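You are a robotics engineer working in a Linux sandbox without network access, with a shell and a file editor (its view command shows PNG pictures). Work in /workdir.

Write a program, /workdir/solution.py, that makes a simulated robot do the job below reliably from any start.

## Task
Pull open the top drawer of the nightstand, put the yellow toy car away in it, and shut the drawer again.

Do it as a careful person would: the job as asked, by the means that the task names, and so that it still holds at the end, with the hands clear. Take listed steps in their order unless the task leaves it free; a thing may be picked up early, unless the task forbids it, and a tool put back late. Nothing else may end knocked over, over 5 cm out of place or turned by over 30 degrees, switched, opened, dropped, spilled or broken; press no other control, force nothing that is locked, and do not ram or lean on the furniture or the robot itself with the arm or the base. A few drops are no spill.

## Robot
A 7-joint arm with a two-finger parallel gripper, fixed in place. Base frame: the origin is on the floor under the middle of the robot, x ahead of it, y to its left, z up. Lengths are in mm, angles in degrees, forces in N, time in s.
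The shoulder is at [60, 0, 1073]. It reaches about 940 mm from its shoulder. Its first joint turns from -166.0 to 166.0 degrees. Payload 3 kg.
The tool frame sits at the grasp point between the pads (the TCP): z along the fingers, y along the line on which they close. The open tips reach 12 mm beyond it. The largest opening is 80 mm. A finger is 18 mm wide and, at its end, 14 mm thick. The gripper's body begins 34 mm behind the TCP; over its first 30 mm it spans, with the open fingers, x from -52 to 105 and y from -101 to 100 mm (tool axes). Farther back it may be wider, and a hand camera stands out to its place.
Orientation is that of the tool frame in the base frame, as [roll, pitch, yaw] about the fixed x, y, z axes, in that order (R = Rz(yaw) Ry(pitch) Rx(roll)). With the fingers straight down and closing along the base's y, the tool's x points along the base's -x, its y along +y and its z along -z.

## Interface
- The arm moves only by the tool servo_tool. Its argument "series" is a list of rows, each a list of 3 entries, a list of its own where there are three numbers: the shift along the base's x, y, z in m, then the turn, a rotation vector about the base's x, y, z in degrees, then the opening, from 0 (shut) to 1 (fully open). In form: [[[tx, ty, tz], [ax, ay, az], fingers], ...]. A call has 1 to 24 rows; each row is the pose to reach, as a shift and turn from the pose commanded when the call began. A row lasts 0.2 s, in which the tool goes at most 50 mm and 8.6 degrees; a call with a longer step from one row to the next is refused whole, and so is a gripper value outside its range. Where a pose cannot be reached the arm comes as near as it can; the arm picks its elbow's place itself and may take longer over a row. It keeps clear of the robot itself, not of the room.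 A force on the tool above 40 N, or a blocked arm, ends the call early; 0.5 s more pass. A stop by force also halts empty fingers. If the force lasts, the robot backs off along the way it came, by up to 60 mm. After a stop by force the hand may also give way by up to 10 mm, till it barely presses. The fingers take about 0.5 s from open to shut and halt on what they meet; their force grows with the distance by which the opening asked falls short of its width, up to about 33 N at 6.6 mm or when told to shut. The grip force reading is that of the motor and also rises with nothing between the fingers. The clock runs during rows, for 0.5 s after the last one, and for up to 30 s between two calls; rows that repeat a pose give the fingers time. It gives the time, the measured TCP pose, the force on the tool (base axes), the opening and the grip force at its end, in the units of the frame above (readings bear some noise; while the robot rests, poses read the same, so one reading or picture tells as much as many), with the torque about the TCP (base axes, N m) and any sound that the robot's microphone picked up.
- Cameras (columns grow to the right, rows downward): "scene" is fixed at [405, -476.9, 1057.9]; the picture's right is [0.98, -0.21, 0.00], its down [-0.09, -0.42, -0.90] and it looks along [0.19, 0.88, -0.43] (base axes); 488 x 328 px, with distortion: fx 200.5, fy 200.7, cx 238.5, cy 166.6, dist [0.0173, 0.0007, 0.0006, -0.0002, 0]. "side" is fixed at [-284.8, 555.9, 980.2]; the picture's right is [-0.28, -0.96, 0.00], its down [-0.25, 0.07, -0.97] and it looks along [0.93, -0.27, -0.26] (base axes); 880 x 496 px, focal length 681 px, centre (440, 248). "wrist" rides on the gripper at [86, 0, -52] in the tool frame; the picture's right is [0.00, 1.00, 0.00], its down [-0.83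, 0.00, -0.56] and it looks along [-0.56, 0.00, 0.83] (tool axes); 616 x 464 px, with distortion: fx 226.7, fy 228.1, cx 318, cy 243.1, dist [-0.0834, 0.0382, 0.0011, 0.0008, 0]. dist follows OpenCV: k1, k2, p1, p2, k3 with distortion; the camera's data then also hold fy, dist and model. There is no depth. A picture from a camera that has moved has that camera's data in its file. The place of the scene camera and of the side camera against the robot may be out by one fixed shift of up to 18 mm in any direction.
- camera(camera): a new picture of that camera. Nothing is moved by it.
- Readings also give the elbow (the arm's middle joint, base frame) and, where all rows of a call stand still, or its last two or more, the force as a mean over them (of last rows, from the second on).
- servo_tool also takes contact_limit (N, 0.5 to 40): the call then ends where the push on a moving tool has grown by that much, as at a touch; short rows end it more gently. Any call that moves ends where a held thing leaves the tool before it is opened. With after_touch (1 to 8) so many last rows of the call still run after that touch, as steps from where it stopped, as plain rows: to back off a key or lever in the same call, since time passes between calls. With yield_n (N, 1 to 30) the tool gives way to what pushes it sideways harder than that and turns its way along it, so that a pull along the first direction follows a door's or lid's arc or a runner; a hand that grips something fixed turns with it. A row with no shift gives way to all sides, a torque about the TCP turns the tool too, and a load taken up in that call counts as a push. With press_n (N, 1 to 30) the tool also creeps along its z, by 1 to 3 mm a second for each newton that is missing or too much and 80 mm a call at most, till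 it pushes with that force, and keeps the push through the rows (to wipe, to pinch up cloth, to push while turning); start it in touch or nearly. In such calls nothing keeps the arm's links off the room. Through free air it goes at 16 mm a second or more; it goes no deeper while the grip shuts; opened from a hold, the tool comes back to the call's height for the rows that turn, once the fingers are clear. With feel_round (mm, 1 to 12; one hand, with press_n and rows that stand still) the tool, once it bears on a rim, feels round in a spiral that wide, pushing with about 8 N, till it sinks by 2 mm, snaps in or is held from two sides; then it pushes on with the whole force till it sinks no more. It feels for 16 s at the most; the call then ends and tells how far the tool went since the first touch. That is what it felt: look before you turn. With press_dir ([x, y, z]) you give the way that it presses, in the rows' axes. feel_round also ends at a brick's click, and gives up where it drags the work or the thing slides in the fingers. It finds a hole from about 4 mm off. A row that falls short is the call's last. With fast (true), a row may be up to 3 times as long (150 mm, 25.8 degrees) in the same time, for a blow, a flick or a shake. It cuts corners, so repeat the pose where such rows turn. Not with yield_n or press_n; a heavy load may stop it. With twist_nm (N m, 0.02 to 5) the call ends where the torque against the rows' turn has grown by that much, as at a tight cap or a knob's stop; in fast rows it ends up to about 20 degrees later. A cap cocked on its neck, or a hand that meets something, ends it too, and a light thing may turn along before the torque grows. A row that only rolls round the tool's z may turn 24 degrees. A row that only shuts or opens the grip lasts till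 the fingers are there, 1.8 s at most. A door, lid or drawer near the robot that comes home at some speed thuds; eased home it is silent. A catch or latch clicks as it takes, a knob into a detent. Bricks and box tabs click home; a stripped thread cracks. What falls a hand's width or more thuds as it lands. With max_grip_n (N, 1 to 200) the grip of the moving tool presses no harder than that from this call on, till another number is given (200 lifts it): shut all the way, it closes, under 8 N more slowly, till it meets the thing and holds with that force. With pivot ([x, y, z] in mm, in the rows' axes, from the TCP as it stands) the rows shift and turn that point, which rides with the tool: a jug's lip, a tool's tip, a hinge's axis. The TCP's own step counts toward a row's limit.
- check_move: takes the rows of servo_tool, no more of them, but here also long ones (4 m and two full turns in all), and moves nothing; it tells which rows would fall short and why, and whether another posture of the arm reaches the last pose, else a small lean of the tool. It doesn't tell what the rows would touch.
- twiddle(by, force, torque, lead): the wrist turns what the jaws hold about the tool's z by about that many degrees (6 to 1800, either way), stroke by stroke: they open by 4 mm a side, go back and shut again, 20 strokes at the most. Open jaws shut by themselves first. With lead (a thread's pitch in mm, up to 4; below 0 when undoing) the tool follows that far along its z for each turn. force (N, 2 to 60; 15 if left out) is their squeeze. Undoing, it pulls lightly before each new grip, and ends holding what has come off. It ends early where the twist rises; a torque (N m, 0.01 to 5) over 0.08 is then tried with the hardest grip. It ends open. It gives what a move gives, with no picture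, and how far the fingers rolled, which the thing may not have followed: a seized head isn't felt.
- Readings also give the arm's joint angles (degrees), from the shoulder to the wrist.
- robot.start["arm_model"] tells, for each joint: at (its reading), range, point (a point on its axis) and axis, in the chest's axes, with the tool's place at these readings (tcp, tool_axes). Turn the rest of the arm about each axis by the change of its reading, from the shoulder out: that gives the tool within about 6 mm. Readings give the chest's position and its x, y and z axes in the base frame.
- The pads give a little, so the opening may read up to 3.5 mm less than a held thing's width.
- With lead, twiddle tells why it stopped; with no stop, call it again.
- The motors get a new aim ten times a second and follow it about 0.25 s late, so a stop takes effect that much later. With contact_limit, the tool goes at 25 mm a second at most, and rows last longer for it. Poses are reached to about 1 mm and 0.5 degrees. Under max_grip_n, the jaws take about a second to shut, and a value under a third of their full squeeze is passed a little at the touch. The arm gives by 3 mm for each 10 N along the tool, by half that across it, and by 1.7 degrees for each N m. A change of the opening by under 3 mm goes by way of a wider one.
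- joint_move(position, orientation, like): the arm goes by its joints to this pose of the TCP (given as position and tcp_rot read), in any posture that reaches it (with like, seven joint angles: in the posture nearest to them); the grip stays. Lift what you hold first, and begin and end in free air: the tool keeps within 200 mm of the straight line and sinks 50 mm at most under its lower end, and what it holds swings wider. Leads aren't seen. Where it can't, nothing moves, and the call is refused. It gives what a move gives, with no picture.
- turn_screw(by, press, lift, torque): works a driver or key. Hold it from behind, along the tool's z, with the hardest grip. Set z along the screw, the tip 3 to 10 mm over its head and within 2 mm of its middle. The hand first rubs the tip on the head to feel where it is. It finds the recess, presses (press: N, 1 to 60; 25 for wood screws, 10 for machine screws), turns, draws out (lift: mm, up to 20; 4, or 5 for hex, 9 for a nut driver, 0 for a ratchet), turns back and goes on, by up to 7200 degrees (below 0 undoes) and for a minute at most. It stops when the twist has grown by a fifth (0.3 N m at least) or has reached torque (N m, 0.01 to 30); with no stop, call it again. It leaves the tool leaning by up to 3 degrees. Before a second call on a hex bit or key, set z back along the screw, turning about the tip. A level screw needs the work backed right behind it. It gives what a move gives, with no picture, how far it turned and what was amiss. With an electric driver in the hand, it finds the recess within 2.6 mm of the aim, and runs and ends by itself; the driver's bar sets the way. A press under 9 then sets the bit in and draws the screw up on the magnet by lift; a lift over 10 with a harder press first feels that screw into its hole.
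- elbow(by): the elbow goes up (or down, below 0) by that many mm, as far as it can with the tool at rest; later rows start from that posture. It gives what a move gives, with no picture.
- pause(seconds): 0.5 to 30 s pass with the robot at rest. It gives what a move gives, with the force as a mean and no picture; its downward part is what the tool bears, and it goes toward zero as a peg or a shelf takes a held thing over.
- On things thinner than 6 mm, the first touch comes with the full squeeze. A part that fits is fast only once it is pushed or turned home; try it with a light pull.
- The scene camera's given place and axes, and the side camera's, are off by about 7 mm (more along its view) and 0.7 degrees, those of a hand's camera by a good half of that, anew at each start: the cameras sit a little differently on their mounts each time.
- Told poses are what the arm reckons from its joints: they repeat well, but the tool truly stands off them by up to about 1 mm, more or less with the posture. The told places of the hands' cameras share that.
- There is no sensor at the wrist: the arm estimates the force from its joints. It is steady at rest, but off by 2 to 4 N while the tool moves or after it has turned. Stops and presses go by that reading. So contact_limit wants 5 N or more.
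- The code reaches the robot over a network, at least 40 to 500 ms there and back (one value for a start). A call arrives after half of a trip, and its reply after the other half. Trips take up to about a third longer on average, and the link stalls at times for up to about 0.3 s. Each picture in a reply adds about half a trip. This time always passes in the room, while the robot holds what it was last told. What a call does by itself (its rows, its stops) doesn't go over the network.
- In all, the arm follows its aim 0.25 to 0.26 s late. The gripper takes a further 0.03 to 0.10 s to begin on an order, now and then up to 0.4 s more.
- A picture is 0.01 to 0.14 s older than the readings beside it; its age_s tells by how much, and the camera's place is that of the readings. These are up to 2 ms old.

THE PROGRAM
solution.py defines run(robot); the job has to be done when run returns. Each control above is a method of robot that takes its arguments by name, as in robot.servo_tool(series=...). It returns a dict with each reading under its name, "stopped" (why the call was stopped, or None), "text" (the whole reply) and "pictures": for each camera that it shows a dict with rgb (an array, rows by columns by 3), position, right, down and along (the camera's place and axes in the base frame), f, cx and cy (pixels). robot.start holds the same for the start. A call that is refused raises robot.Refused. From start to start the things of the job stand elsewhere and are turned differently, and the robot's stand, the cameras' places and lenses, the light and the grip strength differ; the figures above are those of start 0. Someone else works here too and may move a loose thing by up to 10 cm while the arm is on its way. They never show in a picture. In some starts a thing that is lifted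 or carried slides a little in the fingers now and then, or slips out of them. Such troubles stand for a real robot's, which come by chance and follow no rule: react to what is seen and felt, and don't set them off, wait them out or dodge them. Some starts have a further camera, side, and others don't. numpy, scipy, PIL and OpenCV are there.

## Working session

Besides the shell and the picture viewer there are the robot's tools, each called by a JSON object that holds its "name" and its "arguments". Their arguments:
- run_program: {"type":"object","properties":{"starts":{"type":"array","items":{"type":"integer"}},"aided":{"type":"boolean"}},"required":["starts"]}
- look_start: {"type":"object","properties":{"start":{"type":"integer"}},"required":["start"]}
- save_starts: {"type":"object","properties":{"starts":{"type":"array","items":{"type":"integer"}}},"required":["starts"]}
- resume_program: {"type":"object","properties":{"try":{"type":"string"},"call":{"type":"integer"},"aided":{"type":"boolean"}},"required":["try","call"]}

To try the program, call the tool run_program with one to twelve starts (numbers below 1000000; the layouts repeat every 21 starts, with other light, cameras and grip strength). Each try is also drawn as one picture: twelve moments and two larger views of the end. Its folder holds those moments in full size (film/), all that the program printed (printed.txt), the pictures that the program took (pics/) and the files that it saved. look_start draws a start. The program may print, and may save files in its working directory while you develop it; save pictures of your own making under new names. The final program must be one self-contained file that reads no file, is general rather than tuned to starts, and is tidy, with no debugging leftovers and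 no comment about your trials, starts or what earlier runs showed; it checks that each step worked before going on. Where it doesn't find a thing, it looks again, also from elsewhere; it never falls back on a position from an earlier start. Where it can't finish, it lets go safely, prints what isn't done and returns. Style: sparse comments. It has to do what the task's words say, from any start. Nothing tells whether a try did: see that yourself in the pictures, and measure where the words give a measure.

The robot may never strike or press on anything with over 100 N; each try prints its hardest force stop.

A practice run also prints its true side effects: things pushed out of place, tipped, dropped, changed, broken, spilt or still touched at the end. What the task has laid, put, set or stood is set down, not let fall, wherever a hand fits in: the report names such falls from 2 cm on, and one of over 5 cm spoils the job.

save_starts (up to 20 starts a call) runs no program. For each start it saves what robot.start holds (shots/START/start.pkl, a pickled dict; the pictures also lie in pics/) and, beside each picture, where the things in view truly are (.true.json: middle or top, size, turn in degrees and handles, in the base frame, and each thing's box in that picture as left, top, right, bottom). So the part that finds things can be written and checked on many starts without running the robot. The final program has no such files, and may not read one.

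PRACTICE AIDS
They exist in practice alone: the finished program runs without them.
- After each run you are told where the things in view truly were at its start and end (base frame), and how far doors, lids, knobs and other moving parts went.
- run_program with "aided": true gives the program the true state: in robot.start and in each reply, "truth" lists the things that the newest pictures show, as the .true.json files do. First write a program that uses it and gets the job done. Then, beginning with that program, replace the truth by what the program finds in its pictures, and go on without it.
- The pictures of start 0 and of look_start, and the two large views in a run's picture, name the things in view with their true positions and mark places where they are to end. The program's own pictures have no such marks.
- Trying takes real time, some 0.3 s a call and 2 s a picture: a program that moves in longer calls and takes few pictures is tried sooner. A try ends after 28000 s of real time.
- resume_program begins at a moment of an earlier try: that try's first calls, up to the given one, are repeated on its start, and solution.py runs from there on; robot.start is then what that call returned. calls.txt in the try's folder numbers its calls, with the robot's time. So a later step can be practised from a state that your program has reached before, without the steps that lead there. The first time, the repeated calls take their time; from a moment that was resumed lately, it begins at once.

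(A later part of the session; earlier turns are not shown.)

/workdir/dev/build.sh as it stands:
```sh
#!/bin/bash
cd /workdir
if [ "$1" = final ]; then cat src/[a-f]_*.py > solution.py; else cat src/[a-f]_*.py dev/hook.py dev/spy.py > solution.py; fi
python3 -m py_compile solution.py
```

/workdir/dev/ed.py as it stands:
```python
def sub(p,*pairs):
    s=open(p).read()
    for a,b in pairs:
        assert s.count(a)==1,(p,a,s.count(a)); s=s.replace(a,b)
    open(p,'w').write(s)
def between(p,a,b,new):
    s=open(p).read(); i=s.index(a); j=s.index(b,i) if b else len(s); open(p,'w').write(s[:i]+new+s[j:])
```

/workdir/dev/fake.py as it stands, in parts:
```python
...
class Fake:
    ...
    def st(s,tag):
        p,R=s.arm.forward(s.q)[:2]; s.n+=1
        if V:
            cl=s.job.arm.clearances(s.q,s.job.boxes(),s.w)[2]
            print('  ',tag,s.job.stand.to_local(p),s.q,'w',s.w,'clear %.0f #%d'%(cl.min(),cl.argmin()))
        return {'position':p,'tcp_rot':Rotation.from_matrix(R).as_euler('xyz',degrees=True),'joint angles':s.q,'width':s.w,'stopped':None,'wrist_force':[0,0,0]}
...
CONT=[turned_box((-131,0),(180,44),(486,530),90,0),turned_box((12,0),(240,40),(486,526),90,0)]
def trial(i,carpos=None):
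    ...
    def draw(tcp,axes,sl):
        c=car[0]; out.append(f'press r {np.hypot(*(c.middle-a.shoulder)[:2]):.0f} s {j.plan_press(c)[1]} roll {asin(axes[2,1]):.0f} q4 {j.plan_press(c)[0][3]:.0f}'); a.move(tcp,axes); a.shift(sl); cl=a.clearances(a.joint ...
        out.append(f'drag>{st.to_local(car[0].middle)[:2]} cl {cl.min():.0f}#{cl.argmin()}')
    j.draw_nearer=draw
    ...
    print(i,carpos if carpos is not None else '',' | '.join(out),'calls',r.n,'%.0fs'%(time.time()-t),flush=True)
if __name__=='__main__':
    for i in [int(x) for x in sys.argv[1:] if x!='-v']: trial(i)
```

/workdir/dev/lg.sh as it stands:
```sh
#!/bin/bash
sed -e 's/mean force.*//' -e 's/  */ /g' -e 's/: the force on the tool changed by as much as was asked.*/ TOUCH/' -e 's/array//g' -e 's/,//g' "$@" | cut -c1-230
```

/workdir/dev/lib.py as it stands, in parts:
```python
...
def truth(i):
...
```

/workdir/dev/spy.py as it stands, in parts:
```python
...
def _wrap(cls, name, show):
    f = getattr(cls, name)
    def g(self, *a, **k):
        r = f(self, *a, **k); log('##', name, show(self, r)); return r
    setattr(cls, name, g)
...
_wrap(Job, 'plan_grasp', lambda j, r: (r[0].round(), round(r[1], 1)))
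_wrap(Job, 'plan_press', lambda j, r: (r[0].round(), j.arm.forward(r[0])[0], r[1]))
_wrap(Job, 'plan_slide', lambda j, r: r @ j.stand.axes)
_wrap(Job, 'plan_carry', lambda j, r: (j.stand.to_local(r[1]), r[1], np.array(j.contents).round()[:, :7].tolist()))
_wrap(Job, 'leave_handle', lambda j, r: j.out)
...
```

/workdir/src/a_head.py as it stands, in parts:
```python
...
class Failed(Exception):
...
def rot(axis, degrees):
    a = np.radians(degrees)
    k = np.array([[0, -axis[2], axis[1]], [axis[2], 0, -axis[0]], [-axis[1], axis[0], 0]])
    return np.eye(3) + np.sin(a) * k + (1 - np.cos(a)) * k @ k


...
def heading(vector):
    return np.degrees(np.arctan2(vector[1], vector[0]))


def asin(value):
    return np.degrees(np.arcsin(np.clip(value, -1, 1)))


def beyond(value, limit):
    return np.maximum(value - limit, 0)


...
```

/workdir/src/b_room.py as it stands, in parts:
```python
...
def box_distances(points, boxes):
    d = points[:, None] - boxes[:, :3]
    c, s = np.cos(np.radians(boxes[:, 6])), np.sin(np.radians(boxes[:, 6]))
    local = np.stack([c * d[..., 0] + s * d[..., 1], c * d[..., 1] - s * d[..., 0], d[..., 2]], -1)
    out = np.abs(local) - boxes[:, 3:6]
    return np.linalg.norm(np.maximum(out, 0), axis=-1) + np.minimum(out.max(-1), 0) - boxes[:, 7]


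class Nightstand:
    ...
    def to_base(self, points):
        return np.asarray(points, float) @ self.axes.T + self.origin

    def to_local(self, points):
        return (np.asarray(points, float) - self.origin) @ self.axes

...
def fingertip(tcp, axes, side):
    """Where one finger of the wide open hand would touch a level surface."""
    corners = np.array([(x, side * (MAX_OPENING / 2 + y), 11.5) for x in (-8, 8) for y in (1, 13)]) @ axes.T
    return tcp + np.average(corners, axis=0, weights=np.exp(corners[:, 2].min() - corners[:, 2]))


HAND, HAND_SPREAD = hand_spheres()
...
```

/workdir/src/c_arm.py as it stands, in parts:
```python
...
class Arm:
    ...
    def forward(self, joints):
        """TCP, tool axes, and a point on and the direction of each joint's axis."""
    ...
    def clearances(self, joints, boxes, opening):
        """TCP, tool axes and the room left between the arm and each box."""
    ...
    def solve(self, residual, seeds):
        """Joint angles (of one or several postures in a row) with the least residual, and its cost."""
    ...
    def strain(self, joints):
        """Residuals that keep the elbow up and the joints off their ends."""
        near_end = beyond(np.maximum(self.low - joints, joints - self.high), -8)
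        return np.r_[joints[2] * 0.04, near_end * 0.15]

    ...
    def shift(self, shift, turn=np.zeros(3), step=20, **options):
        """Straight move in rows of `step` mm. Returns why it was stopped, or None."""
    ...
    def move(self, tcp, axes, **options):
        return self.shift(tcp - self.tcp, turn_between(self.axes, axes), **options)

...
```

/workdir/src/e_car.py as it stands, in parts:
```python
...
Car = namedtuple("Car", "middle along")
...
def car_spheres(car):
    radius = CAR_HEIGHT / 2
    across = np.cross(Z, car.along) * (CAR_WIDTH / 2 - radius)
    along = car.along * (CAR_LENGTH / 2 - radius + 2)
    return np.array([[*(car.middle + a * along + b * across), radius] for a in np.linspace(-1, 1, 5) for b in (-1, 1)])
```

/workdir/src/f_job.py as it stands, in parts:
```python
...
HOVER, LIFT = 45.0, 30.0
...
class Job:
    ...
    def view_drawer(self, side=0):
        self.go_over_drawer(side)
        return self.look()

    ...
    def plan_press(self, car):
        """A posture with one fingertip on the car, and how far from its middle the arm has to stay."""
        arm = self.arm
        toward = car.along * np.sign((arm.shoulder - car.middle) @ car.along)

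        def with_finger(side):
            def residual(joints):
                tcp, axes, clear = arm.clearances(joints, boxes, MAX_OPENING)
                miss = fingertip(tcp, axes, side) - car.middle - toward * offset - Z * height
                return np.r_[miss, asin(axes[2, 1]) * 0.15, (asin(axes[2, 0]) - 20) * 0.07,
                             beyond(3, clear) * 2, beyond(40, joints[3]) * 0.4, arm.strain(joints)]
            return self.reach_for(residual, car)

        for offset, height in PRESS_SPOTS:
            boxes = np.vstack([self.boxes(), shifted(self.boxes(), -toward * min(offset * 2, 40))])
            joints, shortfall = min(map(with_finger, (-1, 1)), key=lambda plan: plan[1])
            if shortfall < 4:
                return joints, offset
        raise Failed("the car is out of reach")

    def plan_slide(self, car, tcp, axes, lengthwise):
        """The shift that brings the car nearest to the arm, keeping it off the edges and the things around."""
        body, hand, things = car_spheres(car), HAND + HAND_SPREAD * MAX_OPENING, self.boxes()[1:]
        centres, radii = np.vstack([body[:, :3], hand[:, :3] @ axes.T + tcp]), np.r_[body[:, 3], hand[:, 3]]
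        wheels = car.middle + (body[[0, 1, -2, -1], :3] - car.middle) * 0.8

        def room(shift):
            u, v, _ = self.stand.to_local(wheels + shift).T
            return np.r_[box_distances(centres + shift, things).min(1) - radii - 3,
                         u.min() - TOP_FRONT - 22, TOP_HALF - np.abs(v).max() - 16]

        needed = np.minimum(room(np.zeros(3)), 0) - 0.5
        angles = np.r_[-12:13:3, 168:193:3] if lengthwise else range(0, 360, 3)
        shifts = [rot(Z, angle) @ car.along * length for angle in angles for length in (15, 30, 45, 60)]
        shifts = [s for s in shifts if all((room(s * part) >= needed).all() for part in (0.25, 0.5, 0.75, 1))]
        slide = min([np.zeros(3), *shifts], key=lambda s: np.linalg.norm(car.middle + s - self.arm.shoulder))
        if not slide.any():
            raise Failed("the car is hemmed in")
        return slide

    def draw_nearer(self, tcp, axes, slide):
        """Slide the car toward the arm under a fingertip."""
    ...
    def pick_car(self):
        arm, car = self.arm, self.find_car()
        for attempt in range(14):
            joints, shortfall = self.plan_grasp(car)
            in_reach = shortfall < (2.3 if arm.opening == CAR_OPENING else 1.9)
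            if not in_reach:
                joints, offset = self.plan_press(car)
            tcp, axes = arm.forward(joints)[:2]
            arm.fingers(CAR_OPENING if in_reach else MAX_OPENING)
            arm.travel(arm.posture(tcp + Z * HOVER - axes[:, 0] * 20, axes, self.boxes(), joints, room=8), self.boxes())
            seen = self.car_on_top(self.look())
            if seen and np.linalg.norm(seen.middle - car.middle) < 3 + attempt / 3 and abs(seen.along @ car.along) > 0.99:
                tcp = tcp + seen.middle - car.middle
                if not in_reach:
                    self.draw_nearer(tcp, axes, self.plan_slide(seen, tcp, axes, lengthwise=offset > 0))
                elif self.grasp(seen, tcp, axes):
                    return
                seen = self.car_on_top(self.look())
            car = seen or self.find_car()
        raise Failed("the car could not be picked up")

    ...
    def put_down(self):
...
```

```bash
cd /workdir && cat > dev/reach.py <<'EOF'
import sys; sys.path.insert(0,'dev')
from fake import *
np.set_printoptions(precision=1)
for i,(u,v,ang) in ((14,(168,-219,10)),(11,(230,-231,9)),(0,(206,-218,21)),(9,(253,-209,12)),(18,(284,-222,5)),(19,(201,-260,-9)),(15,(142,-271,-16)),(6,(161,-245,2))):
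    h,yaw,c=lib.truth(i); r=Fake(i); j=Job(r); arm=j.arm; j.stand=st=Nightstand(h[0],h[1],np.degrees(yaw)); j.out=244
    car=Car(st.to_base([u,v,701]),rot(Z,st.yaw+ang)@X); rad=(car.middle-arm.shoulder)*[1,1,0]; R=np.linalg.norm(rad); rad/=R
    end=car.middle-car.along*30; erad=(end-arm.shoulder)*[1,1,0]; RE=np.linalg.norm(erad); erad/=RE; tan=np.cross(Z,erad)
    print(i,'r',R.round(),'end r',RE.round())
    for boxes,name in ((j.boxes()[:1],'top'),(j.boxes(),'all')):
      for q4 in (40,33,27):
        best=None
        for side in (-1,1):
            def res(q):
                tcp,axes,cl=arm.clearances(q,boxes,80); f=fingertip(tcp,axes,side)-end
                return np.r_[(f@erad-40)*0.2,f@tan,f[2]*3,beyond(2,cl)*5,beyond(q4,q[3])*3,arm.strain(q)]
            az=heading(rad)
            q,cost=arm.solve(res,[[az,72,sw,55,0,32,ro] for sw,ro in ((15,-200),(0,-160),(0,-100),(0,95))])
            if best is None or cost<best[0]: best=cost,q,side
        _,q,side=best; tcp,axes,cl=arm.clearances(q,boxes,80); f=fingertip(tcp,axes,side)
        print('   ',name,q4,'tip r %.1f'%((f-arm.shoulder)@erad),'z %.1f'%f[2],q.round(),'side',side,'roll %.0f pitch %.0f'%(asin(axes[2,1]),asin(axes[2,0])),'cl %.1f #%d'%(cl.min(),cl.argmin()))
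EOF
OMP_NUM_THREADS=1 python3 dev/reach.py
```

```text
14 r 928.0 end r 902.0
    top 40 tip r 896.4 z 701.1 [-82.  96.  49.  40.  37.  19.  84.] side 1 roll -10 pitch 62 cl 2.0 #0
    top 33 tip r 900.0 z 701.1 [-52.  95. -38.  33. -52.  24. -83.] side -1 roll 11 pitch 62 cl 2.0 #0
    top 27 tip r 901.9 z 701.1 [-56.  97. -31.  27. -62.  27. -84.] side -1 roll 14 pitch 63 cl 2.0 #0
    all 40 tip r 879.1 z 701.2 [-72.  84.  14.  44.  45.  32.  83.] side 1 roll 5 pitch 45 cl 2.0 #2
    all 33 tip r 879.1 z 701.2 [-72.  84.  14.  44.  45.  32.  83.] side 1 roll 5 pitch 45 cl 2.0 #2
    all 27 tip r 879.1 z 701.2 [-72.  84.  14.  44.  45.  32.  83.] side 1 roll 5 pitch 45 cl 2.0 #2
11 r 949.0 end r 922.0
    top 40 tip r 897.2 z 701.2 [-32.  97.  53.  40.  33.  19.  86.] side 1 roll -11 pitch 63 cl 2.0 #0
    top 33 tip r 900.5 z 701.1 [-26.  96.  41.  33.  49.  24.  84.] side 1 roll -12 pitch 63 cl 2.0 #0
    top 27 tip r 902.4 z 701.1 [ -3.  98. -39.  28. -48.  25. -87.] side -1 roll 11 pitch 63 cl 2.0 #0
    all 40 tip r 888.2 z 701.2 [  -9.   90.  -17.   40.  -17.   12. -117.] side -1 roll -12 pitch 41 cl 2.0 #0
    all 33 tip r 892.4 z 701.1 [  -8.   95.  -21.   33.   -3.   14. -124.] side -1 roll -13 pitch 40 cl 2.0 #0
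    all 27 tip r 893.2 z 701.1 [ -10.   96.  -19.   29.   -7.   16. -123.] side -1 roll -13 pitch 39 cl 2.0 #0
0 r 942.0 end r 917.0
    top 40 tip r 897.0 z 701.1 [ 49.  97. -51.  40. -26.  18. -90.] side -1 roll 8 pitch 61 cl 3.4 #0
    top 33 tip r 899.0 z 701.1 [23. 93. 25. 33. 71. 28. 79.] side 1 roll -13 pitch 63 cl 2.0 #0
    top 27 tip r 902.2 z 701.1 [ 42.  98. -42.  28. -39.  23. -90.] side -1 roll 10 pitch 61 cl 3.1 #0
    all 40 tip r 879.8 z 702.0 [  35.   86.  -11.   41.  -20.   29. -115.] side -1 roll -5 pitch 33 cl 1.8 #2
    all 33 tip r 879.8 z 702.0 [  35.   86.  -11.   41.  -20.   29. -115.] side -1 roll -5 pitch 33 cl 1.8 #2
    all 27 tip r 879.8 z 702.0 [  35.   86.  -11.   41.  -20.   29. -115.] side -1 roll -5 pitch 33 cl 1.8 #2
9 r 941.0 end r 921.0
    top 40 tip r 897.2 z 701.1 [ 27.  97. -53.  40. -31.  18. -87.] side -1 roll 10 pitch 62 cl 2.0 #0
    top 33 tip r 900.7 z 701.1 [ 21.  97. -43.  33. -44.  23. -85.] side -1 roll 11 pitch 63 cl 2.0 #0
    top 27 tip r 901.9 z 701.1 [ 17.  97. -35.  28. -53.  26. -86.] side -1 roll 11 pitch 63 cl 2.0 #0
    all 40 tip r 845.4 z 706.0 [   7.   77.   -5.   54.    1.   30. -145.] side -1 roll -8 pitch 18 cl 1.1 #2
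    all 33 tip r 845.4 z 706.0 [   7.   77.   -5.   54.    1.   30. -145.] side -1 roll -8 pitch 18 cl 1.1 #2
    all 27 tip r 845.4 z 706.0 [   7.   77.   -5.   54.    1.   30. -145.] side -1 roll -8 pitch 18 cl 1.1 #2
18 r 942.0 end r 913.0
    top 40 tip r 896.6 z 701.1 [-27.  96.  49.  40.  36.  19.  85.] side 1 roll -10 pitch 62 cl 2.3 #0
    top 33 tip r 900.1 z 701.1 [-21.  95.  38.  33.  51.  24.  83.] side 1 roll -11 pitch 62 cl 2.0 #0
    top 27 tip r 902.1 z 701.1 [-19.  97.  34.  27.  55.  26.  86.] side 1 roll -12 pitch 63 cl 2.0 #0
    all 40 tip r 888.4 z 701.1 [  -4.   91.  -21.   40.  -11.   12. -121.] side -1 roll -10 pitch 41 cl 2.0 #0
    all 33 tip r 893.3 z 701.1 [  -4.   94.  -22.   33.  -15.   17. -115.] side -1 roll -8 pitch 43 cl 2.0 #0
    all 27 tip r 893.3 z 701.1 [  -4.   94.  -22.   33.  -15.   17. -115.] side -1 roll -8 pitch 43 cl 2.0 #0
19 r 947.0 end r 917.0
    top 40 tip r 889.9 z 701.1 [ 35.  89. -16.  40. -25.  19. -98.] side -1 roll -15 pitch 37 cl 2.0 #0
    top 33 tip r 893.3 z 701.1 [ 34.  91. -17.  36. -26.  18. -96.] side -1 roll -17 pitch 38 cl 1.9 #0
    top 27 tip r 893.3 z 701.1 [ 34.  91. -17.  36. -26.  18. -96.] side -1 roll -17 pitch 38 cl 1.9 #0
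    all 40 tip r 889.9 z 701.1 [ 35.  89. -16.  40. -25.  19. -98.] side -1 roll -15 pitch 37 cl 2.0 #0
    all 33 tip r 893.3 z 701.1 [ 34.  91. -17.  36. -26.  18. -96.] side -1 roll -17 pitch 38 cl 1.9 #0
    all 27 tip r 893.3 z 701.1 [ 34.  91. -17.  36. -26.  18. -96.] side -1 roll -17 pitch 38 cl 1.9 #0
15 r 937.0 end r 907.0
    top 40 tip r 892.8 z 701.0 [ -6.  91. -34.  40. -33.  21. -90.] side -1 roll -1 pitch 53 cl 7.2 #0
    top 33 tip r 896.0 z 701.2 [-16.  93. -14.  33. -38.  19. -80.] side -1 roll -21 pitch 38 cl 2.0 #0
    top 27 tip r 902.1 z 701.2 [-10.  97. -34.  27. -52.  26. -87.] side -1 roll 11 pitch 62 cl 2.5 #0
    all 40 tip r 890.7 z 701.1 [ -15.   91.  -13.   40.    4.   10. -117.] side -1 roll -28 pitch 26 cl 2.0 #0
    all 33 tip r 895.9 z 701.1 [-16.  93. -14.  33. -39.  19. -80.] side -1 roll -21 pitch 38 cl 2.0 #0
    all 27 tip r 897.0 z 701.2 [-13.  95. -20.  30. -37.  23. -84.] side -1 roll -14 pitch 46 cl 2.1 #0
6 r 930.0 end r 905.0
    top 40 tip r 896.0 z 701.2 [-0. 95. 46. 40. 39. 20. 85.] side 1 roll -9 pitch 62 cl 2.7 #0
    top 33 tip r 899.7 z 701.1 [ 5. 94. 34. 33. 57. 25. 82.] side 1 roll -11 pitch 63 cl 2.0 #0
    top 27 tip r 901.8 z 701.1 [ 8. 97. 31. 27. 58. 27. 85.] side 1 roll -12 pitch 63 cl 2.0 #0
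    all 40 tip r 882.6 z 701.3 [  18.   91.  -10.   40.    5.    8. -149.] side -1 roll -14 pitch 38 cl 1.9 #2
    all 33 tip r 885.5 z 701.1 [  19.   96.  -13.   33.   17.    9. -156.] side -1 roll -17 pitch 39 cl 2.0 #0
    all 27 tip r 888.3 z 701.2 [  19.   97.  -16.   29.   11.   13. -147.] side -1 roll -15 pitch 38 cl 2.0 #0
```

```bash
cd /workdir && cat > dev/far2.py <<'EOF'
import sys; sys.path.insert(0,'dev')
from fake import *
def quick(i,d):
    h,yaw,c=lib.truth(i); r=Fake(i); j=r.job=Job(r); a=j.arm; j.stand=st=Nightstand(h[0],h[1],np.degrees(yaw)); j.out=244; j.contents=CONT; r.hold=26
    m=np.array([*c['centre'][:2],701.]); al=rot(Z,c['yaw'])@X; al=al*np.sign(al@(m-a.shoulder))
    car=[Car(m+al*d,al)]; loc=st.to_local(car[0].middle); R=np.hypot(*(car[0].middle-a.shoulder)[:2])
    if loc[1]<-272 or loc[0]<25: return
    b=car_spheres(car[0])
    if (box_distances(b[:,:3],j.boxes()[2:3])[:,0]-b[:,3]).min()<-3: return
    j.look=lambda:None; j.car_on_top=lambda p:car[0]; out=[]
    def draw(tcp,axes,sl):
        c=car[0]; a.move(tcp,axes); a.shift(sl); a.shift(Z*HOVER-axes[:,0]*20); car[0]=Car(c.middle+sl,c.along); out.append(f'{st.to_local(car[0].middle)[:2]}')
    j.draw_nearer=draw
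    r.q=np.array([heading(st.origin-a.shoulder),-18,0,140,0,48,0.]); a.state=r.st('x'); t=time.time()
    try: j.view_drawer(); j.pick_car(); j.put_down(); out.append('ok')
    except Failed as e: out.append('FAILED '+str(e))
    print(i,d,'r %.0f'%R,loc[:2],' '.join(out),'%.0fs'%(time.time()-t),flush=True)
if __name__=='__main__':
    for i in range(int(sys.argv[1]),21,2):
        for d in (40,58,76,94): quick(i,d)
EOF
(OMP_NUM_THREADS=1 python3 dev/far2.py 0 > /tmp/f0.txt 2>&1 &); OMP_NUM_THREADS=1 timeout 570 python3 dev/far2.py 1 > /tmp/f1.txt 2>&1; cat /tmp/f0.txt /tmp/f1.txt | wc -l
```

```text
51
```

```bash
cd /workdir && for s in 145; do echo == $s; dev/lg.sh runs/021_start$s/log.txt | sed -n '8,90p' | cut -c1-150; done
```

```text
== 145
servo 21.4 [471.6 331.0 770.1] [ 31 30 7 135 -2 6 -20] F [0.2 -2.1 -0.9] w 40.0 0.0 
joint 25.0 [400.2 317.7 647.0] [ 30 47 8 122 49 31 -44] F [-0.2 -1.4 -1.5] w 40.0 0.1 
joint 27.2 [371.1 415.4 589.3] [ 31 65 7 109 103 55 -69] F [-0.5 0.5 -1.1] w 40.0 0.1 
joint 29.4 [484.2 433.6 545.5] [ 32 82 6 96 156 81 -94] F [0.7 -1.1 -1.0] w 40.0 0.0 
shot 4 wrist 
## refine (([555.3 516.8 0. ]) 44.96 ([ 4.6 2.3 1.4 -0.1 0.6 -0.5]) 0.85 None None)
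joint 31.9 [537.3 487.9 544.9] [ 35 88 7 79 156 69 -89] F [0.1 -0.4 -0.8] w 40.0 0.0 
servo 34.0 [556.9 516.8 542.3] [ 33 92 11 68 153 62 -90] F [2.2 -0.9 0.8] w 40.0 0.0 
servo 36.2 [556.2 516.2 541.2] [ 33 93 11 68 153 62 -90] F [-2.1 -0.7 -0.1] w 10.2 38.0 
servo 37.9 [548.3 508.7 541.3] [ 32 91 11 71 153 64 -91] F [4.6 1.6 0.1] w 10.2 39.4 
servo 43.5 [384.3 344.1 541.2] [ 24 82 7 116 148 96 -104] F [7.0 -4.6 -2.2] w 10.2 38.9 
servo 45.2 [384.3 344.1 541.3] [ 24 82 7 116 148 96 -104] F [1.8 -0.1 0.5] w 40.3 0.1 
servo 46.4 [363.1 316.0 546.3] [ 22 82 5 120 146 100 -106] F [1.6 -0.2 -1.6] w 40.3 0.1 
## leave_handle 243.83524617648052
joint 49.4 [311.3 251.6 581.1] [ 27 57 2 130 103 49 -128] F [-1.4 -1.1 -1.0] w 40.3 0.1 
joint 51.7 [489.8 141.3 729.1] [ 32 32 -3 140 58 -1 -146] F [-0.5 -0.4 -1.2] w 40.3 0.0 
joint 54.3 [446.4 408.3 780.3] [ 49 34 -2 137 0 -18 -177] F [0.8 -2.3 -0.6] w 40.3 0.1 
shot 5 wrist 
joint 56.9 [719.2 398.6 865.9] [ 28 45 2 97 -8 5 -174] F [1.0 -1.8 0.0] w 40.3 0.0 
shot 6 wrist 
## car_on_top (([ 101.5 -246.4 701. ]) -189)
## plan_grasp (([ 31. 81. -2. 52. 15. 14. -198.]) 1.7)
servo 59.0 [718.8 399.1 865.6] [ 29 45 2 97 -8 4 -174] F [0.9 -1.8 -1.1] w 48.3 0.1 
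joint 60.9 [784.3 402.1 741.7] [ 30 71 0 67 14 10 -199] F [0.0 -1.3 0.4] w 48.3 0.1 
shot 7 wrist 
## car_on_top (([ 100.8 -247.3 701. ]) -189)
servo 62.9 [797.8 410.5 731.7] [ 28 76 2 58 8 14 -195] F [0.2 2.0 -1.4] w 48.3 0.0 
servo 65.6 [797.6 410.5 707.5] [ 28 81 2 53 7 14 -194] F [-0.5 -0.7 3.0] w 48.3 0.1 
servo 68.1 [797.5 409.7 707.0] [ 28 81 2 53 7 13 -194] F [-1.0 -3.2 0.9] w 26.6 39.1 
## plan_carry (([-63.2 60.8 513.6]) ([467.6 515.1 513.6]) [[-133.0 -4.0 508.0 87.0 23.0 22.0 90.0] [7.0 -4.0 502.0 111.0 16.0 16.0 90.0]])
servo 71.1 [797.6 409.8 721.2] [ 28 78 2 56 7 13 -194] F [-0.2 -1.3 -0.9] w 26.6 39.0 
joint 72.1 [797.6 409.9 737.3] [ 28 75 2 59 6 13 -193] F [-1.1 -0.6 0.1] w 26.6 39.6 
joint 73.5 [768.8 381.5 737.0] [ 27 67 3 76 12 5 -199] F [-0.2 -0.4 0.1] w 26.6 39.0 
joint 74.7 [731.4 408.2 737.6] [ 31 64 2 83 12 1 -195] F [-1.2 -0.6 -0.7] w 26.6 38.8 
joint 75.8 [693.7 432.5 737.4] [ 36 61 -1 88 12 -2 -191] F [1.0 -1.0 0.1] w 26.6 39.5 
joint 77.0 [651.7 448.8 736.5] [ 43 58 -4 95 14 -5 -186] F [0.3 -1.0 -0.5] w 26.6 39.5 
joint 78.1 [602.3 465.7 737.1] [ 48 55 -5 102 14 -9 -183] F [-1.1 -0.5 -0.6] w 26.6 38.8 
joint 79.2 [550.7 479.5 736.4] [ 53 53 -6 109 14 -14 -180] F [-0.4 -1.2 -0.1] w 26.6 38.7 
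joint 80.7 [498.3 488.1 736.8] [ 58 51 -2 113 34 -17 -195] F [-0.6 -2.2 -0.3] w 26.6 39.4 
joint 81.9 [445.9 497.1 737.3] [ 64 49 -3 118 37 -20 -191] F [-1.1 -1.1 0.2] w 26.6 39.7 
joint 83.8 [430.3 521.9 722.6] [ 46 48 8 115 3 -3 -194] F [-0.6 -0.8 -0.5] w 26.6 39.3 
joint 85.5 [450.4 497.6 738.2] [ 28 47 20 112 -29 14 -199] F [0.3 -1.2 0.1] w 26.6 39.1 
joint 87.0 [457.0 505.0 613.7] [ 32 66 16 96 -33 10 -199] F [-0.9 -0.6 0.6] w 26.6 39.0 
joint 88.3 [468.1 515.1 538.6] [ 33 81 16 81 -34 12 -201] F [0.7 -0.6 -1.1] w 26.6 39.8 
servo 93.0 [467.4 514.8 512.6] [ 31 87 19 75 -40 13 -198] F [0.6 -0.3 0.8] w 26.6 38.8 stopped in row 19 TOUCH
servo 95.0 [467.4 514.8 512.5] [ 31 87 19 75 -40 13 -198] F [0.6 0.1 0.7] w 39.7 0.0 
joint 96.1 [467.8 513.9 538.3] [ 32 81 17 81 -36 12 -200] F [0.4 -0.5 0.8] w 39.7 0.1 
joint 97.5 [456.7 504.7 613.7] [ 32 66 16 97 -34 10 -198] F [0.0 0.6 1.8] w 39.7 0.0 
joint 99.0 [449.2 498.1 738.7] [ 28 47 21 112 -30 14 -199] F [1.2 0.3 0.8] w 39.7 0.1 
joint 100.7 [446.6 408.5 780.0] [ 49 34 -4 137 -5 -18 -173] F [0.5 0.2 1.6] w 39.7 0.1 
shot 8 wrist 
## car_in_drawer (([-63.9 61.9 496. ]) -137)
servo 102.2 [446.6 408.5 780.1] [ 50 34 -4 137 -4 -18 -174] F [0.0 -1.4 1.9] w 39.7 0.0 
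joint 103.3 [446.6 408.5 780.1] [ 50 34 -4 137 -4 -18 -174] F [-0.1 -1.2 2.3] w 39.7 0.0 
joint 108.9 [513.7 202.3 737.4] [ 46 34 -17 137 13 6 -138] F [-0.4 -0.2 1.9] w 39.7 0.1 
joint 110.8 [344.9 181.1 613.5] [ 39 49 -9 132 59 37 -124] F [-1.2 0.7 -0.8] w 39.7 0.1 
joint 113.0 [272.8 295.9 569.1] [ 40 66 -7 126 109 73 -111] F [0.0 1.0 1.5] w 39.7 0.0 
joint 115.0 [365.2 315.1 545.8] [ 31 81 1 121 153 104 -100] F [1.0 1.5 3.6] w 39.7 0.1 
servo 117.3 [383.2 344.5 541.6] [ 25 82 6 116 149 96 -103] F [-0.3 -1.6 -0.2] w 39.7 0.0 
servo 119.5 [383.3 344.8 541.2] [ 25 82 6 116 149 96 -103] F [-1.2 -2.3 0.1] w 10.2 40.0 
servo 121.2 [391.5 353.0 541.0] [ 22 82 9 114 147 93 -105] F [-3.7 -3.1 1.5] w 10.2 40.1 
servo 126.5 [542.0 503.5 541.2] [ 30 91 14 73 151 64 -93] F [-0.5 0.4 1.1] w 10.2 40.1 
servo 128.7 [551.1 512.6 541.3] [ 31 92 14 69 151 62 -92] F [-3.5 -2.4 0.3] w 10.2 39.9 
servo 130.6 [552.9 514.7 541.3] [ 31 93 14 68 151 62 -92] F [-0.6 1.3 -0.2] w 10.2 40.5 
servo 132.6 [553.7 515.3 541.3] [ 31 93 14 68 151 61 -92] F [-4.3 0.2 1.4] w 10.2 39.9 
servo 134.5 [555.2 516.9 541.3] [ 31 93 14 67 151 61 -92] F [-3.0 -0.5 2.0] w 10.2 40.0 
servo 136.5 [555.6 517.3 541.3] [ 31 93 14 67 151 61 -92] F [-5.3 -4.1 3.0] w 10.2 40.3 
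servo 138.4 [555.6 517.3 541.3] [ 31 93 14 67 151 61 -92] F [-9.8 -5.9 6.1] w 10.2 40.1 
servo 140.3 [555.6 517.3 541.3] [ 31 93 14 67 151 61 -92] F [-14.0 -10.8 9.6] w 10.2 40.2 
servo 142.5 [555.3 517.0 541.3] [ 31 93 14 67 151 61 -92] F [0.1 -0.3 0.7] w 40.3 0.1 
servo 143.6 [542.2 491.8 545.9] [ 28 89 14 77 150 66 -94] F [0.6 -0.4 -0.7] w 40.3 0.0 
## leave_handle 0.6622644270113024
joint 145.1 [484.6 434.8 545.2] [ 32 83 6 96 155 80 -93] F [0.5 0.7 0.2] w 40.3 0.0 
```

```bash
cd /workdir && sleep 60; sort -n /tmp/f0.txt /tmp/f1.txt | cut -c1-150; pgrep -f far2
```

```text
0 40 r 893 [ 150. -240.] [  90. -243.] ok 8s
0 58 r 907 [ 167. -233.] [ 107. -236.] ok 9s
0 76 r 922 [ 183. -227.] [ 126. -245.] [  68. -230.] ok 16s
0 94 r 937 [ 200. -220.] FAILED the car is out of reach 9s
2 40 r 805 [  82. -230.] ok 3s
2 58 r 820 [  99. -224.] ok 2s
2 76 r 835 [ 116. -218.] [  60. -241.] ok 5s
2 94 r 851 [ 133. -212.] [  74. -226.] ok 6s
3 40 r 905 [ 117. -271.] [  61. -250.] ok 6s
4 40 r 864 [ 203. -232.] [ 144. -219.] [  84. -222.] ok 9s
4 58 r 878 [ 219. -224.] [ 159. -218.] [  99. -221.] ok 9s
4 76 r 893 [ 235. -217.] [ 181. -241.] [ 122. -229.] ok 10s
4 94 r 909 [ 252. -210.] [ 197. -234.] [ 138. -222.] [  78. -222.] ok 16s
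6 40 r 879 [ 101. -247.] [  62. -202.] ok 5s
6 58 r 894 [ 119. -246.] [  76. -257.] [  61. -199.] ok 10s
6 76 r 910 [ 137. -246.] [  79. -257.] [  61. -200.] ok 12s
6 94 r 926 [ 155. -245.] [  97. -256.] [  62. -207.] ok 16s
8 40 r 790 [  71. -210.] ok 2s
9 40 r 901 [ 194. -221.] [ 137. -240.] [  81. -219.] ok 17s
9 58 r 913 [ 212. -218.] FAILED the car is out of reach 11s
9 76 r 924 [ 229. -214.] FAILED the car is out of reach 8s
9 94 r 936 [ 247. -210.] FAILED the car is out of reach 7s
11 40 r 896 [ 173. -243.] [ 128. -252.] [  71. -237.] ok 9s
11 58 r 913 [ 190. -240.] [ 132. -252.] [  74. -237.] ok 12s
11 76 r 930 [ 208. -237.] [ 149. -246.] [  91. -231.] ok 14s
11 94 r 946 [ 226. -234.] FAILED the car is out of reach 9s
12 40 r 880 [ 163. -211.] [ 106. -230.] [  61. -231.] [  58. -186.] ok 13s
12 58 r 883 [ 175. -198.] [ 126. -232.] [  66. -229.] [  58. -185.] ok 20s
12 76 r 887 [ 188. -185.] FAILED the car is out of reach 8s
13 40 r 831 [ 169. -230.] [ 110. -220.] [  66. -214.] ok 13s
13 58 r 848 [ 187. -227.] ok 3s
13 76 r 864 [ 205. -223.] [ 146. -213.] [  86. -218.] ok 11s
13 94 r 881 [ 222. -220.] [ 162. -222.] [ 103. -215.] ok 10s
14 40 r 904 [ 141. -224.] [  81. -217.] ok 9s
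14 58 r 920 [ 159. -222.] FAILED the car is out of reach 13s
14 76 r 936 [ 176. -219.] FAILED the car is out of reach 11s
14 94 r 952 [ 194. -217.] FAILED the car is out of reach 9s
15 40 r 877 [  84. -254.] [  61. -199.] ok 5s
15 58 r 895 [ 102. -259.] [  61. -240.] ok 6s
15 76 r 913 [ 119. -264.] [  61. -250.] ok 9s
15 94 r 931 [ 136. -269.] [  77. -265.] [  62. -207.] ok 14s
16 40 r 864 [ 135. -221.] [  76. -213.] ok 7s
16 58 r 878 [ 153. -220.] [  93. -221.] ok 7s
16 76 r 892 [ 171. -219.] [ 112. -226.] [  70. -209.] ok 10s
16 94 r 906 [ 189. -218.] [ 130. -228.] [  73. -210.] ok 13s
17 40 r 887 [ 230. -210.] [ 176. -235.] [ 116. -230.] ok 13s
17 58 r 894 [ 239. -194.] [ 185. -220.] [ 125. -227.] ok 12s
17 76 r 900 [ 248. -179.] [ 208. -224.] [ 149. -215.] ok 16s
17 94 r 907 [ 257. -163.] FAILED the car is out of reach 8s
18 40 r 884 [ 224. -228.] [ 164. -220.] [ 105. -213.] [  61. -224.] ok 13s
18 58 r 901 [ 242. -226.] [ 187. -249.] ok 9s
18 76 r 919 [ 260. -224.] [ 201. -236.] [ 142. -225.] [  83. -215.] ok 20s
19 40 r 887 [ 141. -251.] [  83. -235.] ok 6s
19 58 r 905 [ 159. -254.] FAILED the car is hemmed in 5s
19 76 r 923 [ 177. -257.] [ 118. -247.] [  62. -226.] ok 12s
19 94 r 941 [ 195. -259.] FAILED the car is out of reach 8s
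5415
```

```bash
cd /workdir && sort -n /tmp/f0.txt | tail -5; cat > dev/reach2.py <<'EOF'
import sys; sys.path.insert(0,'dev')
from fake import *
np.set_printoptions(precision=1)
rng=np.random.default_rng(0)
for i,d in [(0,94),(9,58),(9,76),(12,76),(14,58),(14,67),(17,94),(19,94),(11,88),(19,58)][int(sys.argv[1])::2]:
    h,yaw,c=lib.truth(i); r=Fake(i); j=Job(r); arm=j.arm; j.stand=st=Nightstand(h[0],h[1],np.degrees(yaw)); j.out=244
    m=np.array([*c['centre'][:2],701.]); al=rot(Z,c['yaw'])@X; al=al*np.sign(al@(m-arm.shoulder))
    car=Car(m+al*d,al); boxes=j.boxes(); az=heading(car.middle-arm.shoulder)
    print(i,d,st.to_local(car.middle))
    for off,hh in ((0,10),(20,3),(30,0)):
        spot=car.middle-al*off+Z*hh; best=None
        for side in (-1,1):
            def res(q):
                tcp,axes,cl=arm.clearances(q,boxes,80); f=fingertip(tcp,axes,side)-spot
                return np.r_[f*[1,1,3],beyond(2,cl)*5,beyond(36,q[3])*3,arm.strain(q)*.5]
            q,cost=arm.solve(res,[[az-sw*.3,72,sw,55,-sw,32,ro] for sw in (-30,0,30) for ro in (-200,-150,-100,70,110)])
            if best is None or cost<best[0]: best=cost,q,side
        _,q,side=best; tcp,axes,cl=arm.clearances(q,boxes,80); f=fingertip(tcp,axes,side)
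        print('   ',off,'miss',(f-spot)@st.axes,q.round(),'side',side,'roll %.0f pitch %.0f'%(asin(axes[2,1]),asin(axes[2,0])),'cl %.1f #%d'%(cl.min(),cl.argmin()),flush=True)
EOF
(OMP_NUM_THREADS=1 python3 dev/reach2.py 0 > /tmp/g0.txt 2>&1 &); OMP_NUM_THREADS=1 timeout 570 python3 dev/reach2.py 1 > /tmp/g1.txt 2>&1; sleep 15; cat /tmp/g0.txt /tmp/g1.txt
```

```text
16 94 r 906 [ 189. -218.] [ 130. -228.] [  73. -210.] ok 13s
18 40 r 884 [ 224. -228.] [ 164. -220.] [ 105. -213.] [  61. -224.] ok 13s
18 58 r 901 [ 242. -226.] [ 187. -249.] ok 9s
18 76 r 919 [ 260. -224.] [ 201. -236.] [ 142. -225.] [  83. -215.] ok 20s
18 94 r 936 [ 278. -223.] FAILED the car is out of reach 10s
0 94 [ 200.2 -220.2  701. ]
    0 miss [-34.5  -0.5   1.9] [19. 93. 30. 34. 88. 35. 72.] side 1 roll -25 pitch 63 cl 1.5 #2
    20 miss [-21.    0.6   1.6] [16. 95. 42. 35. 64. 28. 82.] side 1 roll -25 pitch 60 cl 1.8 #4
    30 miss [-16.1   2.    0.9] [21. 91. 26. 35. 74. 31. 87.] side 1 roll -24 pitch 58 cl 1.9 #4
9 76 [ 229.2 -214.   701. ]
    0 miss [-44.4  12.8   4.4] [  -1.   91.   29.   33.   20.   20. -197.] side 1 roll -35 pitch 30 cl 0.4 #3
    20 miss [-28.5   9.2   2.9] [  -9.   96.   51.   35.    8.   20. -206.] side 1 roll -43 pitch 30 cl 1.6 #2
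    30 miss [-29.    7.6   3. ] [  -6.   94.   40.   35.   12.   19. -197.] side 1 roll -39 pitch 28 cl 1.4 #2
14 58 [ 158.6 -221.7  701. ]
    0 miss [-17.    4.1   1.7] [-75.  92.  30.  34.  90.  30.  75.] side 1 roll -29 pitch 59 cl 1.8 #0
    20 miss [-13.2   1.    0.7] [-76.  91.  24.  35.  43.  35.  74.] side 1 roll 7 pitch 53 cl 1.8 #2
    30 miss [-5.6  0.5  0.4] [-75.  91.  24.  36.  36.  34.  84.] side 1 roll 5 pitch 49 cl 1.9 #2
17 94 [ 256.6 -162.8  701. ]
    0 miss [-23.2   0.8   1.3] [ -19.   94.   45.   35.   28.   14. -207.] side 1 roll -50 pitch 25 cl 1.9 #3
    20 miss [-14.7  -2.2   2. ] [ -23.   97.   53.   35.   14.   15. -208.] side 1 roll -46 pitch 30 cl 1.6 #0
    30 miss [-13.6   1.8   2.2] [ -24.   98.   53.   35.    4.   15. -200.] side 1 roll -44 pitch 29 cl 1.6 #2
11 88 [ 219.9 -235.2  701. ]
    0 miss [-36.9   7.1   2.1] [-26.  94.  38.  34.  56.  26.  88.] side 1 roll -20 pitch 60 cl 1.9 #4
    20 miss [-22.2   1.4   1.8] [-20.  91.  14.  34. 102.  37.  77.] side 1 roll -28 pitch 59 cl 1.8 #2
    30 miss [-15.9   1.9   1. ] [-25.  92.  29.  35.  79.  31.  83.] side 1 roll -27 pitch 58 cl 1.8 #2
9 58 [ 211.6 -217.8  701. ]
    0 miss [-28.6  15.1   5.3] [  -7.   90.   36.   35.  -57.   41. -108.] side -1 roll -14 pitch 19 cl 1.0 #2
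    20 miss [-16.8   7.7   1.9] [  -8.   96.   47.   35.    9.   17. -200.] side 1 roll -41 pitch 30 cl 1.7 #2
    30 miss [-15.9   0.6   1. ] [   6.   92.   -8.   35.   -0.   16. -159.] side -1 roll -5 pitch 38 cl 1.7 #3
12 76 [ 187.9 -185.   701. ]
    0 miss [-18.4  -0.6   2.5] [  10.   87.   -0.   35.   -1.   35. -146.] side -1 roll -12 pitch 19 cl 1.3 #2
    20 miss [-9.4 -5.5  1.3] [  -8.   97.   55.   35.    7.   27. -208.] side 1 roll -46 pitch 27 cl 1.5 #2
    30 miss [-12.7  -2.3   1.8] [   5.   89.   17.   34.   41.   24. -204.] side 1 roll -38 pitch 27 cl 1.4 #2
14 67 [ 167.5 -220.5  701. ]
    0 miss [-24.    6.5   2.1] [-78.  95.  42.  34.  73.  28.  79.] side 1 roll -30 pitch 58 cl 1.8 #0
    20 miss [-21.2   1.4   1.1] [-78.  93.  32.  35.  31.  34.  78.] side 1 roll 7 pitch 52 cl 1.6 #2
    30 miss [-13.3   1.    0.6] [-77.  92.  28.  36.  38.  35.  77.] side 1 roll 5 pitch 54 cl 1.8 #2
19 94 [ 194.7 -259.4  701. ]
    0 miss [-32.1   8.3   1.6] [ 34.  92. -15.  34. 146.  45.  68.] side 1 roll -27 pitch 63 cl 1.9 #0
    20 miss [-18.5   5.    1. ] [ 27.  91.   4.  35. 121.  40.  71.] side 1 roll -28 pitch 61 cl 1.9 #0
    30 miss [-13.8   3.8   0.8] [23. 90. 14. 35. 91. 33. 82.] side 1 roll -24 pitch 59 cl 2.0 #2
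19 58 [ 159.1 -253.7  701. ]
    0 miss [-0.  0.  0.] [ 33.  91. -13.  37. 144.  46.  68.] side 1 roll -28 pitch 62 cl 2.0 #0
    20 miss [0. 0. 0.] [ 28.  85.   0.  43. -65.  23. -75.] side -1 roll -15 pitch 42 cl 3.3 #0
    30 miss [-0.  0.  0.] [ 28.  82.  -1.  48. -63.  24. -76.] side -1 roll -12 pitch 41 cl 2.0 #0
```

```bash
cd /workdir && cat > /tmp/t.py <<'EOF'
import sys; sys.path.insert(0,'dev')
from far2 import *
import fake
np.set_printoptions(precision=1)
old=Job.plan_slide
def ps(self,car,tcp,axes,lengthwise):
    hand=HAND+HAND_SPREAD*80; c=hand[:,:3]@axes.T+tcp
    print(lengthwise,self.stand.to_local(tcp),self.stand.axes.T@axes)
    for sh in ([0,0,0],[-15,0,0],[-15,2.4,0],[-30,4.8,0],[-45,7,0],[-60,10,0]):
        d=box_distances(c+self.stand.axes@sh,self.boxes()[1:])-hand[:,3:]; print(sh,d.min(),np.unravel_index(d.argmin(),d.shape))
    return old(self,car,tcp,axes,lengthwise)
Job.plan_slide=ps
quick(19,58)
EOF
OMP_NUM_THREADS=1 python3 /tmp/t.py
```

```text
False [ 117.5 -277.1  722.8] [[ 0.3 -0.8  0.5]
 [-0.5 -0.6 -0.6]
 [ 0.8 -0.1 -0.6]]
[0, 0, 0] 2.9569696017852785 (np.int64(62), np.int64(1))
[-15, 0, 0] -0.01915458067940179 (np.int64(62), np.int64(1))
[-15, 2.4, 0] -0.7637121354230381 (np.int64(62), np.int64(1))
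[-30, 4.8, 0] -2.68735383352422 (np.int64(0), np.int64(1))
[-45, 7, 0] -4.329200218175515 (np.int64(2), np.int64(1))
[-60, 10, 0] -3.6289457567129375 (np.int64(0), np.int64(1))
19 58 r 905 [ 159.1 -253.7] FAILED the car is hemmed in 5s
```

```bash
cd /workdir && sort -n /tmp/f0.txt | tail -5; cat > /tmp/e.py <<'EOF'
import sys; sys.path.insert(0,'dev')
from ed import *
sub('src/f_job.py',
('''        """A posture with one fingertip on the car, and how far from its middle the arm has to stay."""''',
 '''        """A posture with one fingertip on the car, and the shift by which to draw it nearer."""'''),
('''            joints, shortfall = min(map(with_finger, (-1, 1)), key=lambda plan: plan[1])
            if shortfall < 4:
                return joints, offset
''','''            for joints, shortfall in sorted(map(with_finger, (-1, 1)), key=lambda plan: plan[1]):
                if shortfall < 4:
                    slide = self.plan_slide(car, *arm.forward(joints)[:2], lengthwise=offset > 0)
                    if slide.any():
                        return joints, slide
'''),
('''        slide = min([np.zeros(3), *shifts], key=lambda s: np.linalg.norm(car.middle + s - self.arm.shoulder))
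        if not slide.any():
            raise Failed("the car is hemmed in")
        return slide
''','''        return min([np.zeros(3), *shifts], key=lambda s: np.linalg.norm(car.middle + s - self.arm.shoulder))
'''),
('joints, offset = self.plan_press(car)','joints, slide = self.plan_press(car)'),
('self.draw_nearer(tcp, axes, self.plan_slide(seen, tcp, axes, lengthwise=offset > 0))','self.draw_nearer(tcp, axes, slide + car.middle - seen.middle)'))
sub('dev/fake.py',("s {j.plan_press(c)[1]} roll","roll"))
sub('dev/spy.py',("_wrap(Job, 'plan_slide', lambda j, r: r @ j.stand.axes)\n",""),("j.arm.forward(r[0])[0], r[1]))","j.arm.forward(r[0])[0], r[1] @ j.stand.axes))"))
EOF
python3 /tmp/e.py && dev/build.sh && cat > /tmp/t.py <<'EOF'
import sys; sys.path.insert(0,'dev')
from far2 import *
for a in sys.argv[1:]: quick(*map(int,a.split('/')))
EOF
(OMP_NUM_THREADS=1 python3 /tmp/t.py 19/58 19/50 19/66 3/35 1/30 > /tmp/h.txt &) ; OMP_NUM_THREADS=1 python3 /tmp/t.py 15/85 15/66 11/50 11/67 6/85 ; sleep 10; cat /tmp/h.txt
```

```text
16 94 r 906 [ 189. -218.] [ 130. -228.] [  73. -210.] ok 13s
18 40 r 884 [ 224. -228.] [ 164. -220.] [ 105. -213.] [  61. -224.] ok 13s
18 58 r 901 [ 242. -226.] [ 187. -249.] ok 9s
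18 76 r 919 [ 260. -224.] [ 201. -236.] [ 142. -225.] [  83. -215.] ok 20s
18 94 r 936 [ 278. -223.] FAILED the car is out of reach 10s
15 85 r 922 [ 128. -266.] [  70. -250.] ok 13s
15 66 r 903 [ 109. -261.] [  67. -247.] ok 9s
11 50 r 906 [ 182. -241.] [ 155. -253.] [  97. -238.] ok 10s
11 67 r 921 [ 199. -239.] [ 140. -248.] [  82. -232.] ok 15s
6 85 r 918 [ 146. -245.] [  87. -250.] [  63. -195.] ok 13s
19 58 r 905 [ 159. -254.] [ 100. -241.] ok 11s
19 50 r 897 [ 151. -252.] [ 137. -249.] [  79. -234.] ok 10s
19 66 r 913 [ 167. -255.] [ 107. -249.] ok 9s
3 35 r 900 [ 112. -269.] [  69. -259.] ok 6s
1 30 r 854 [ 185. -268.] ok 3s
```

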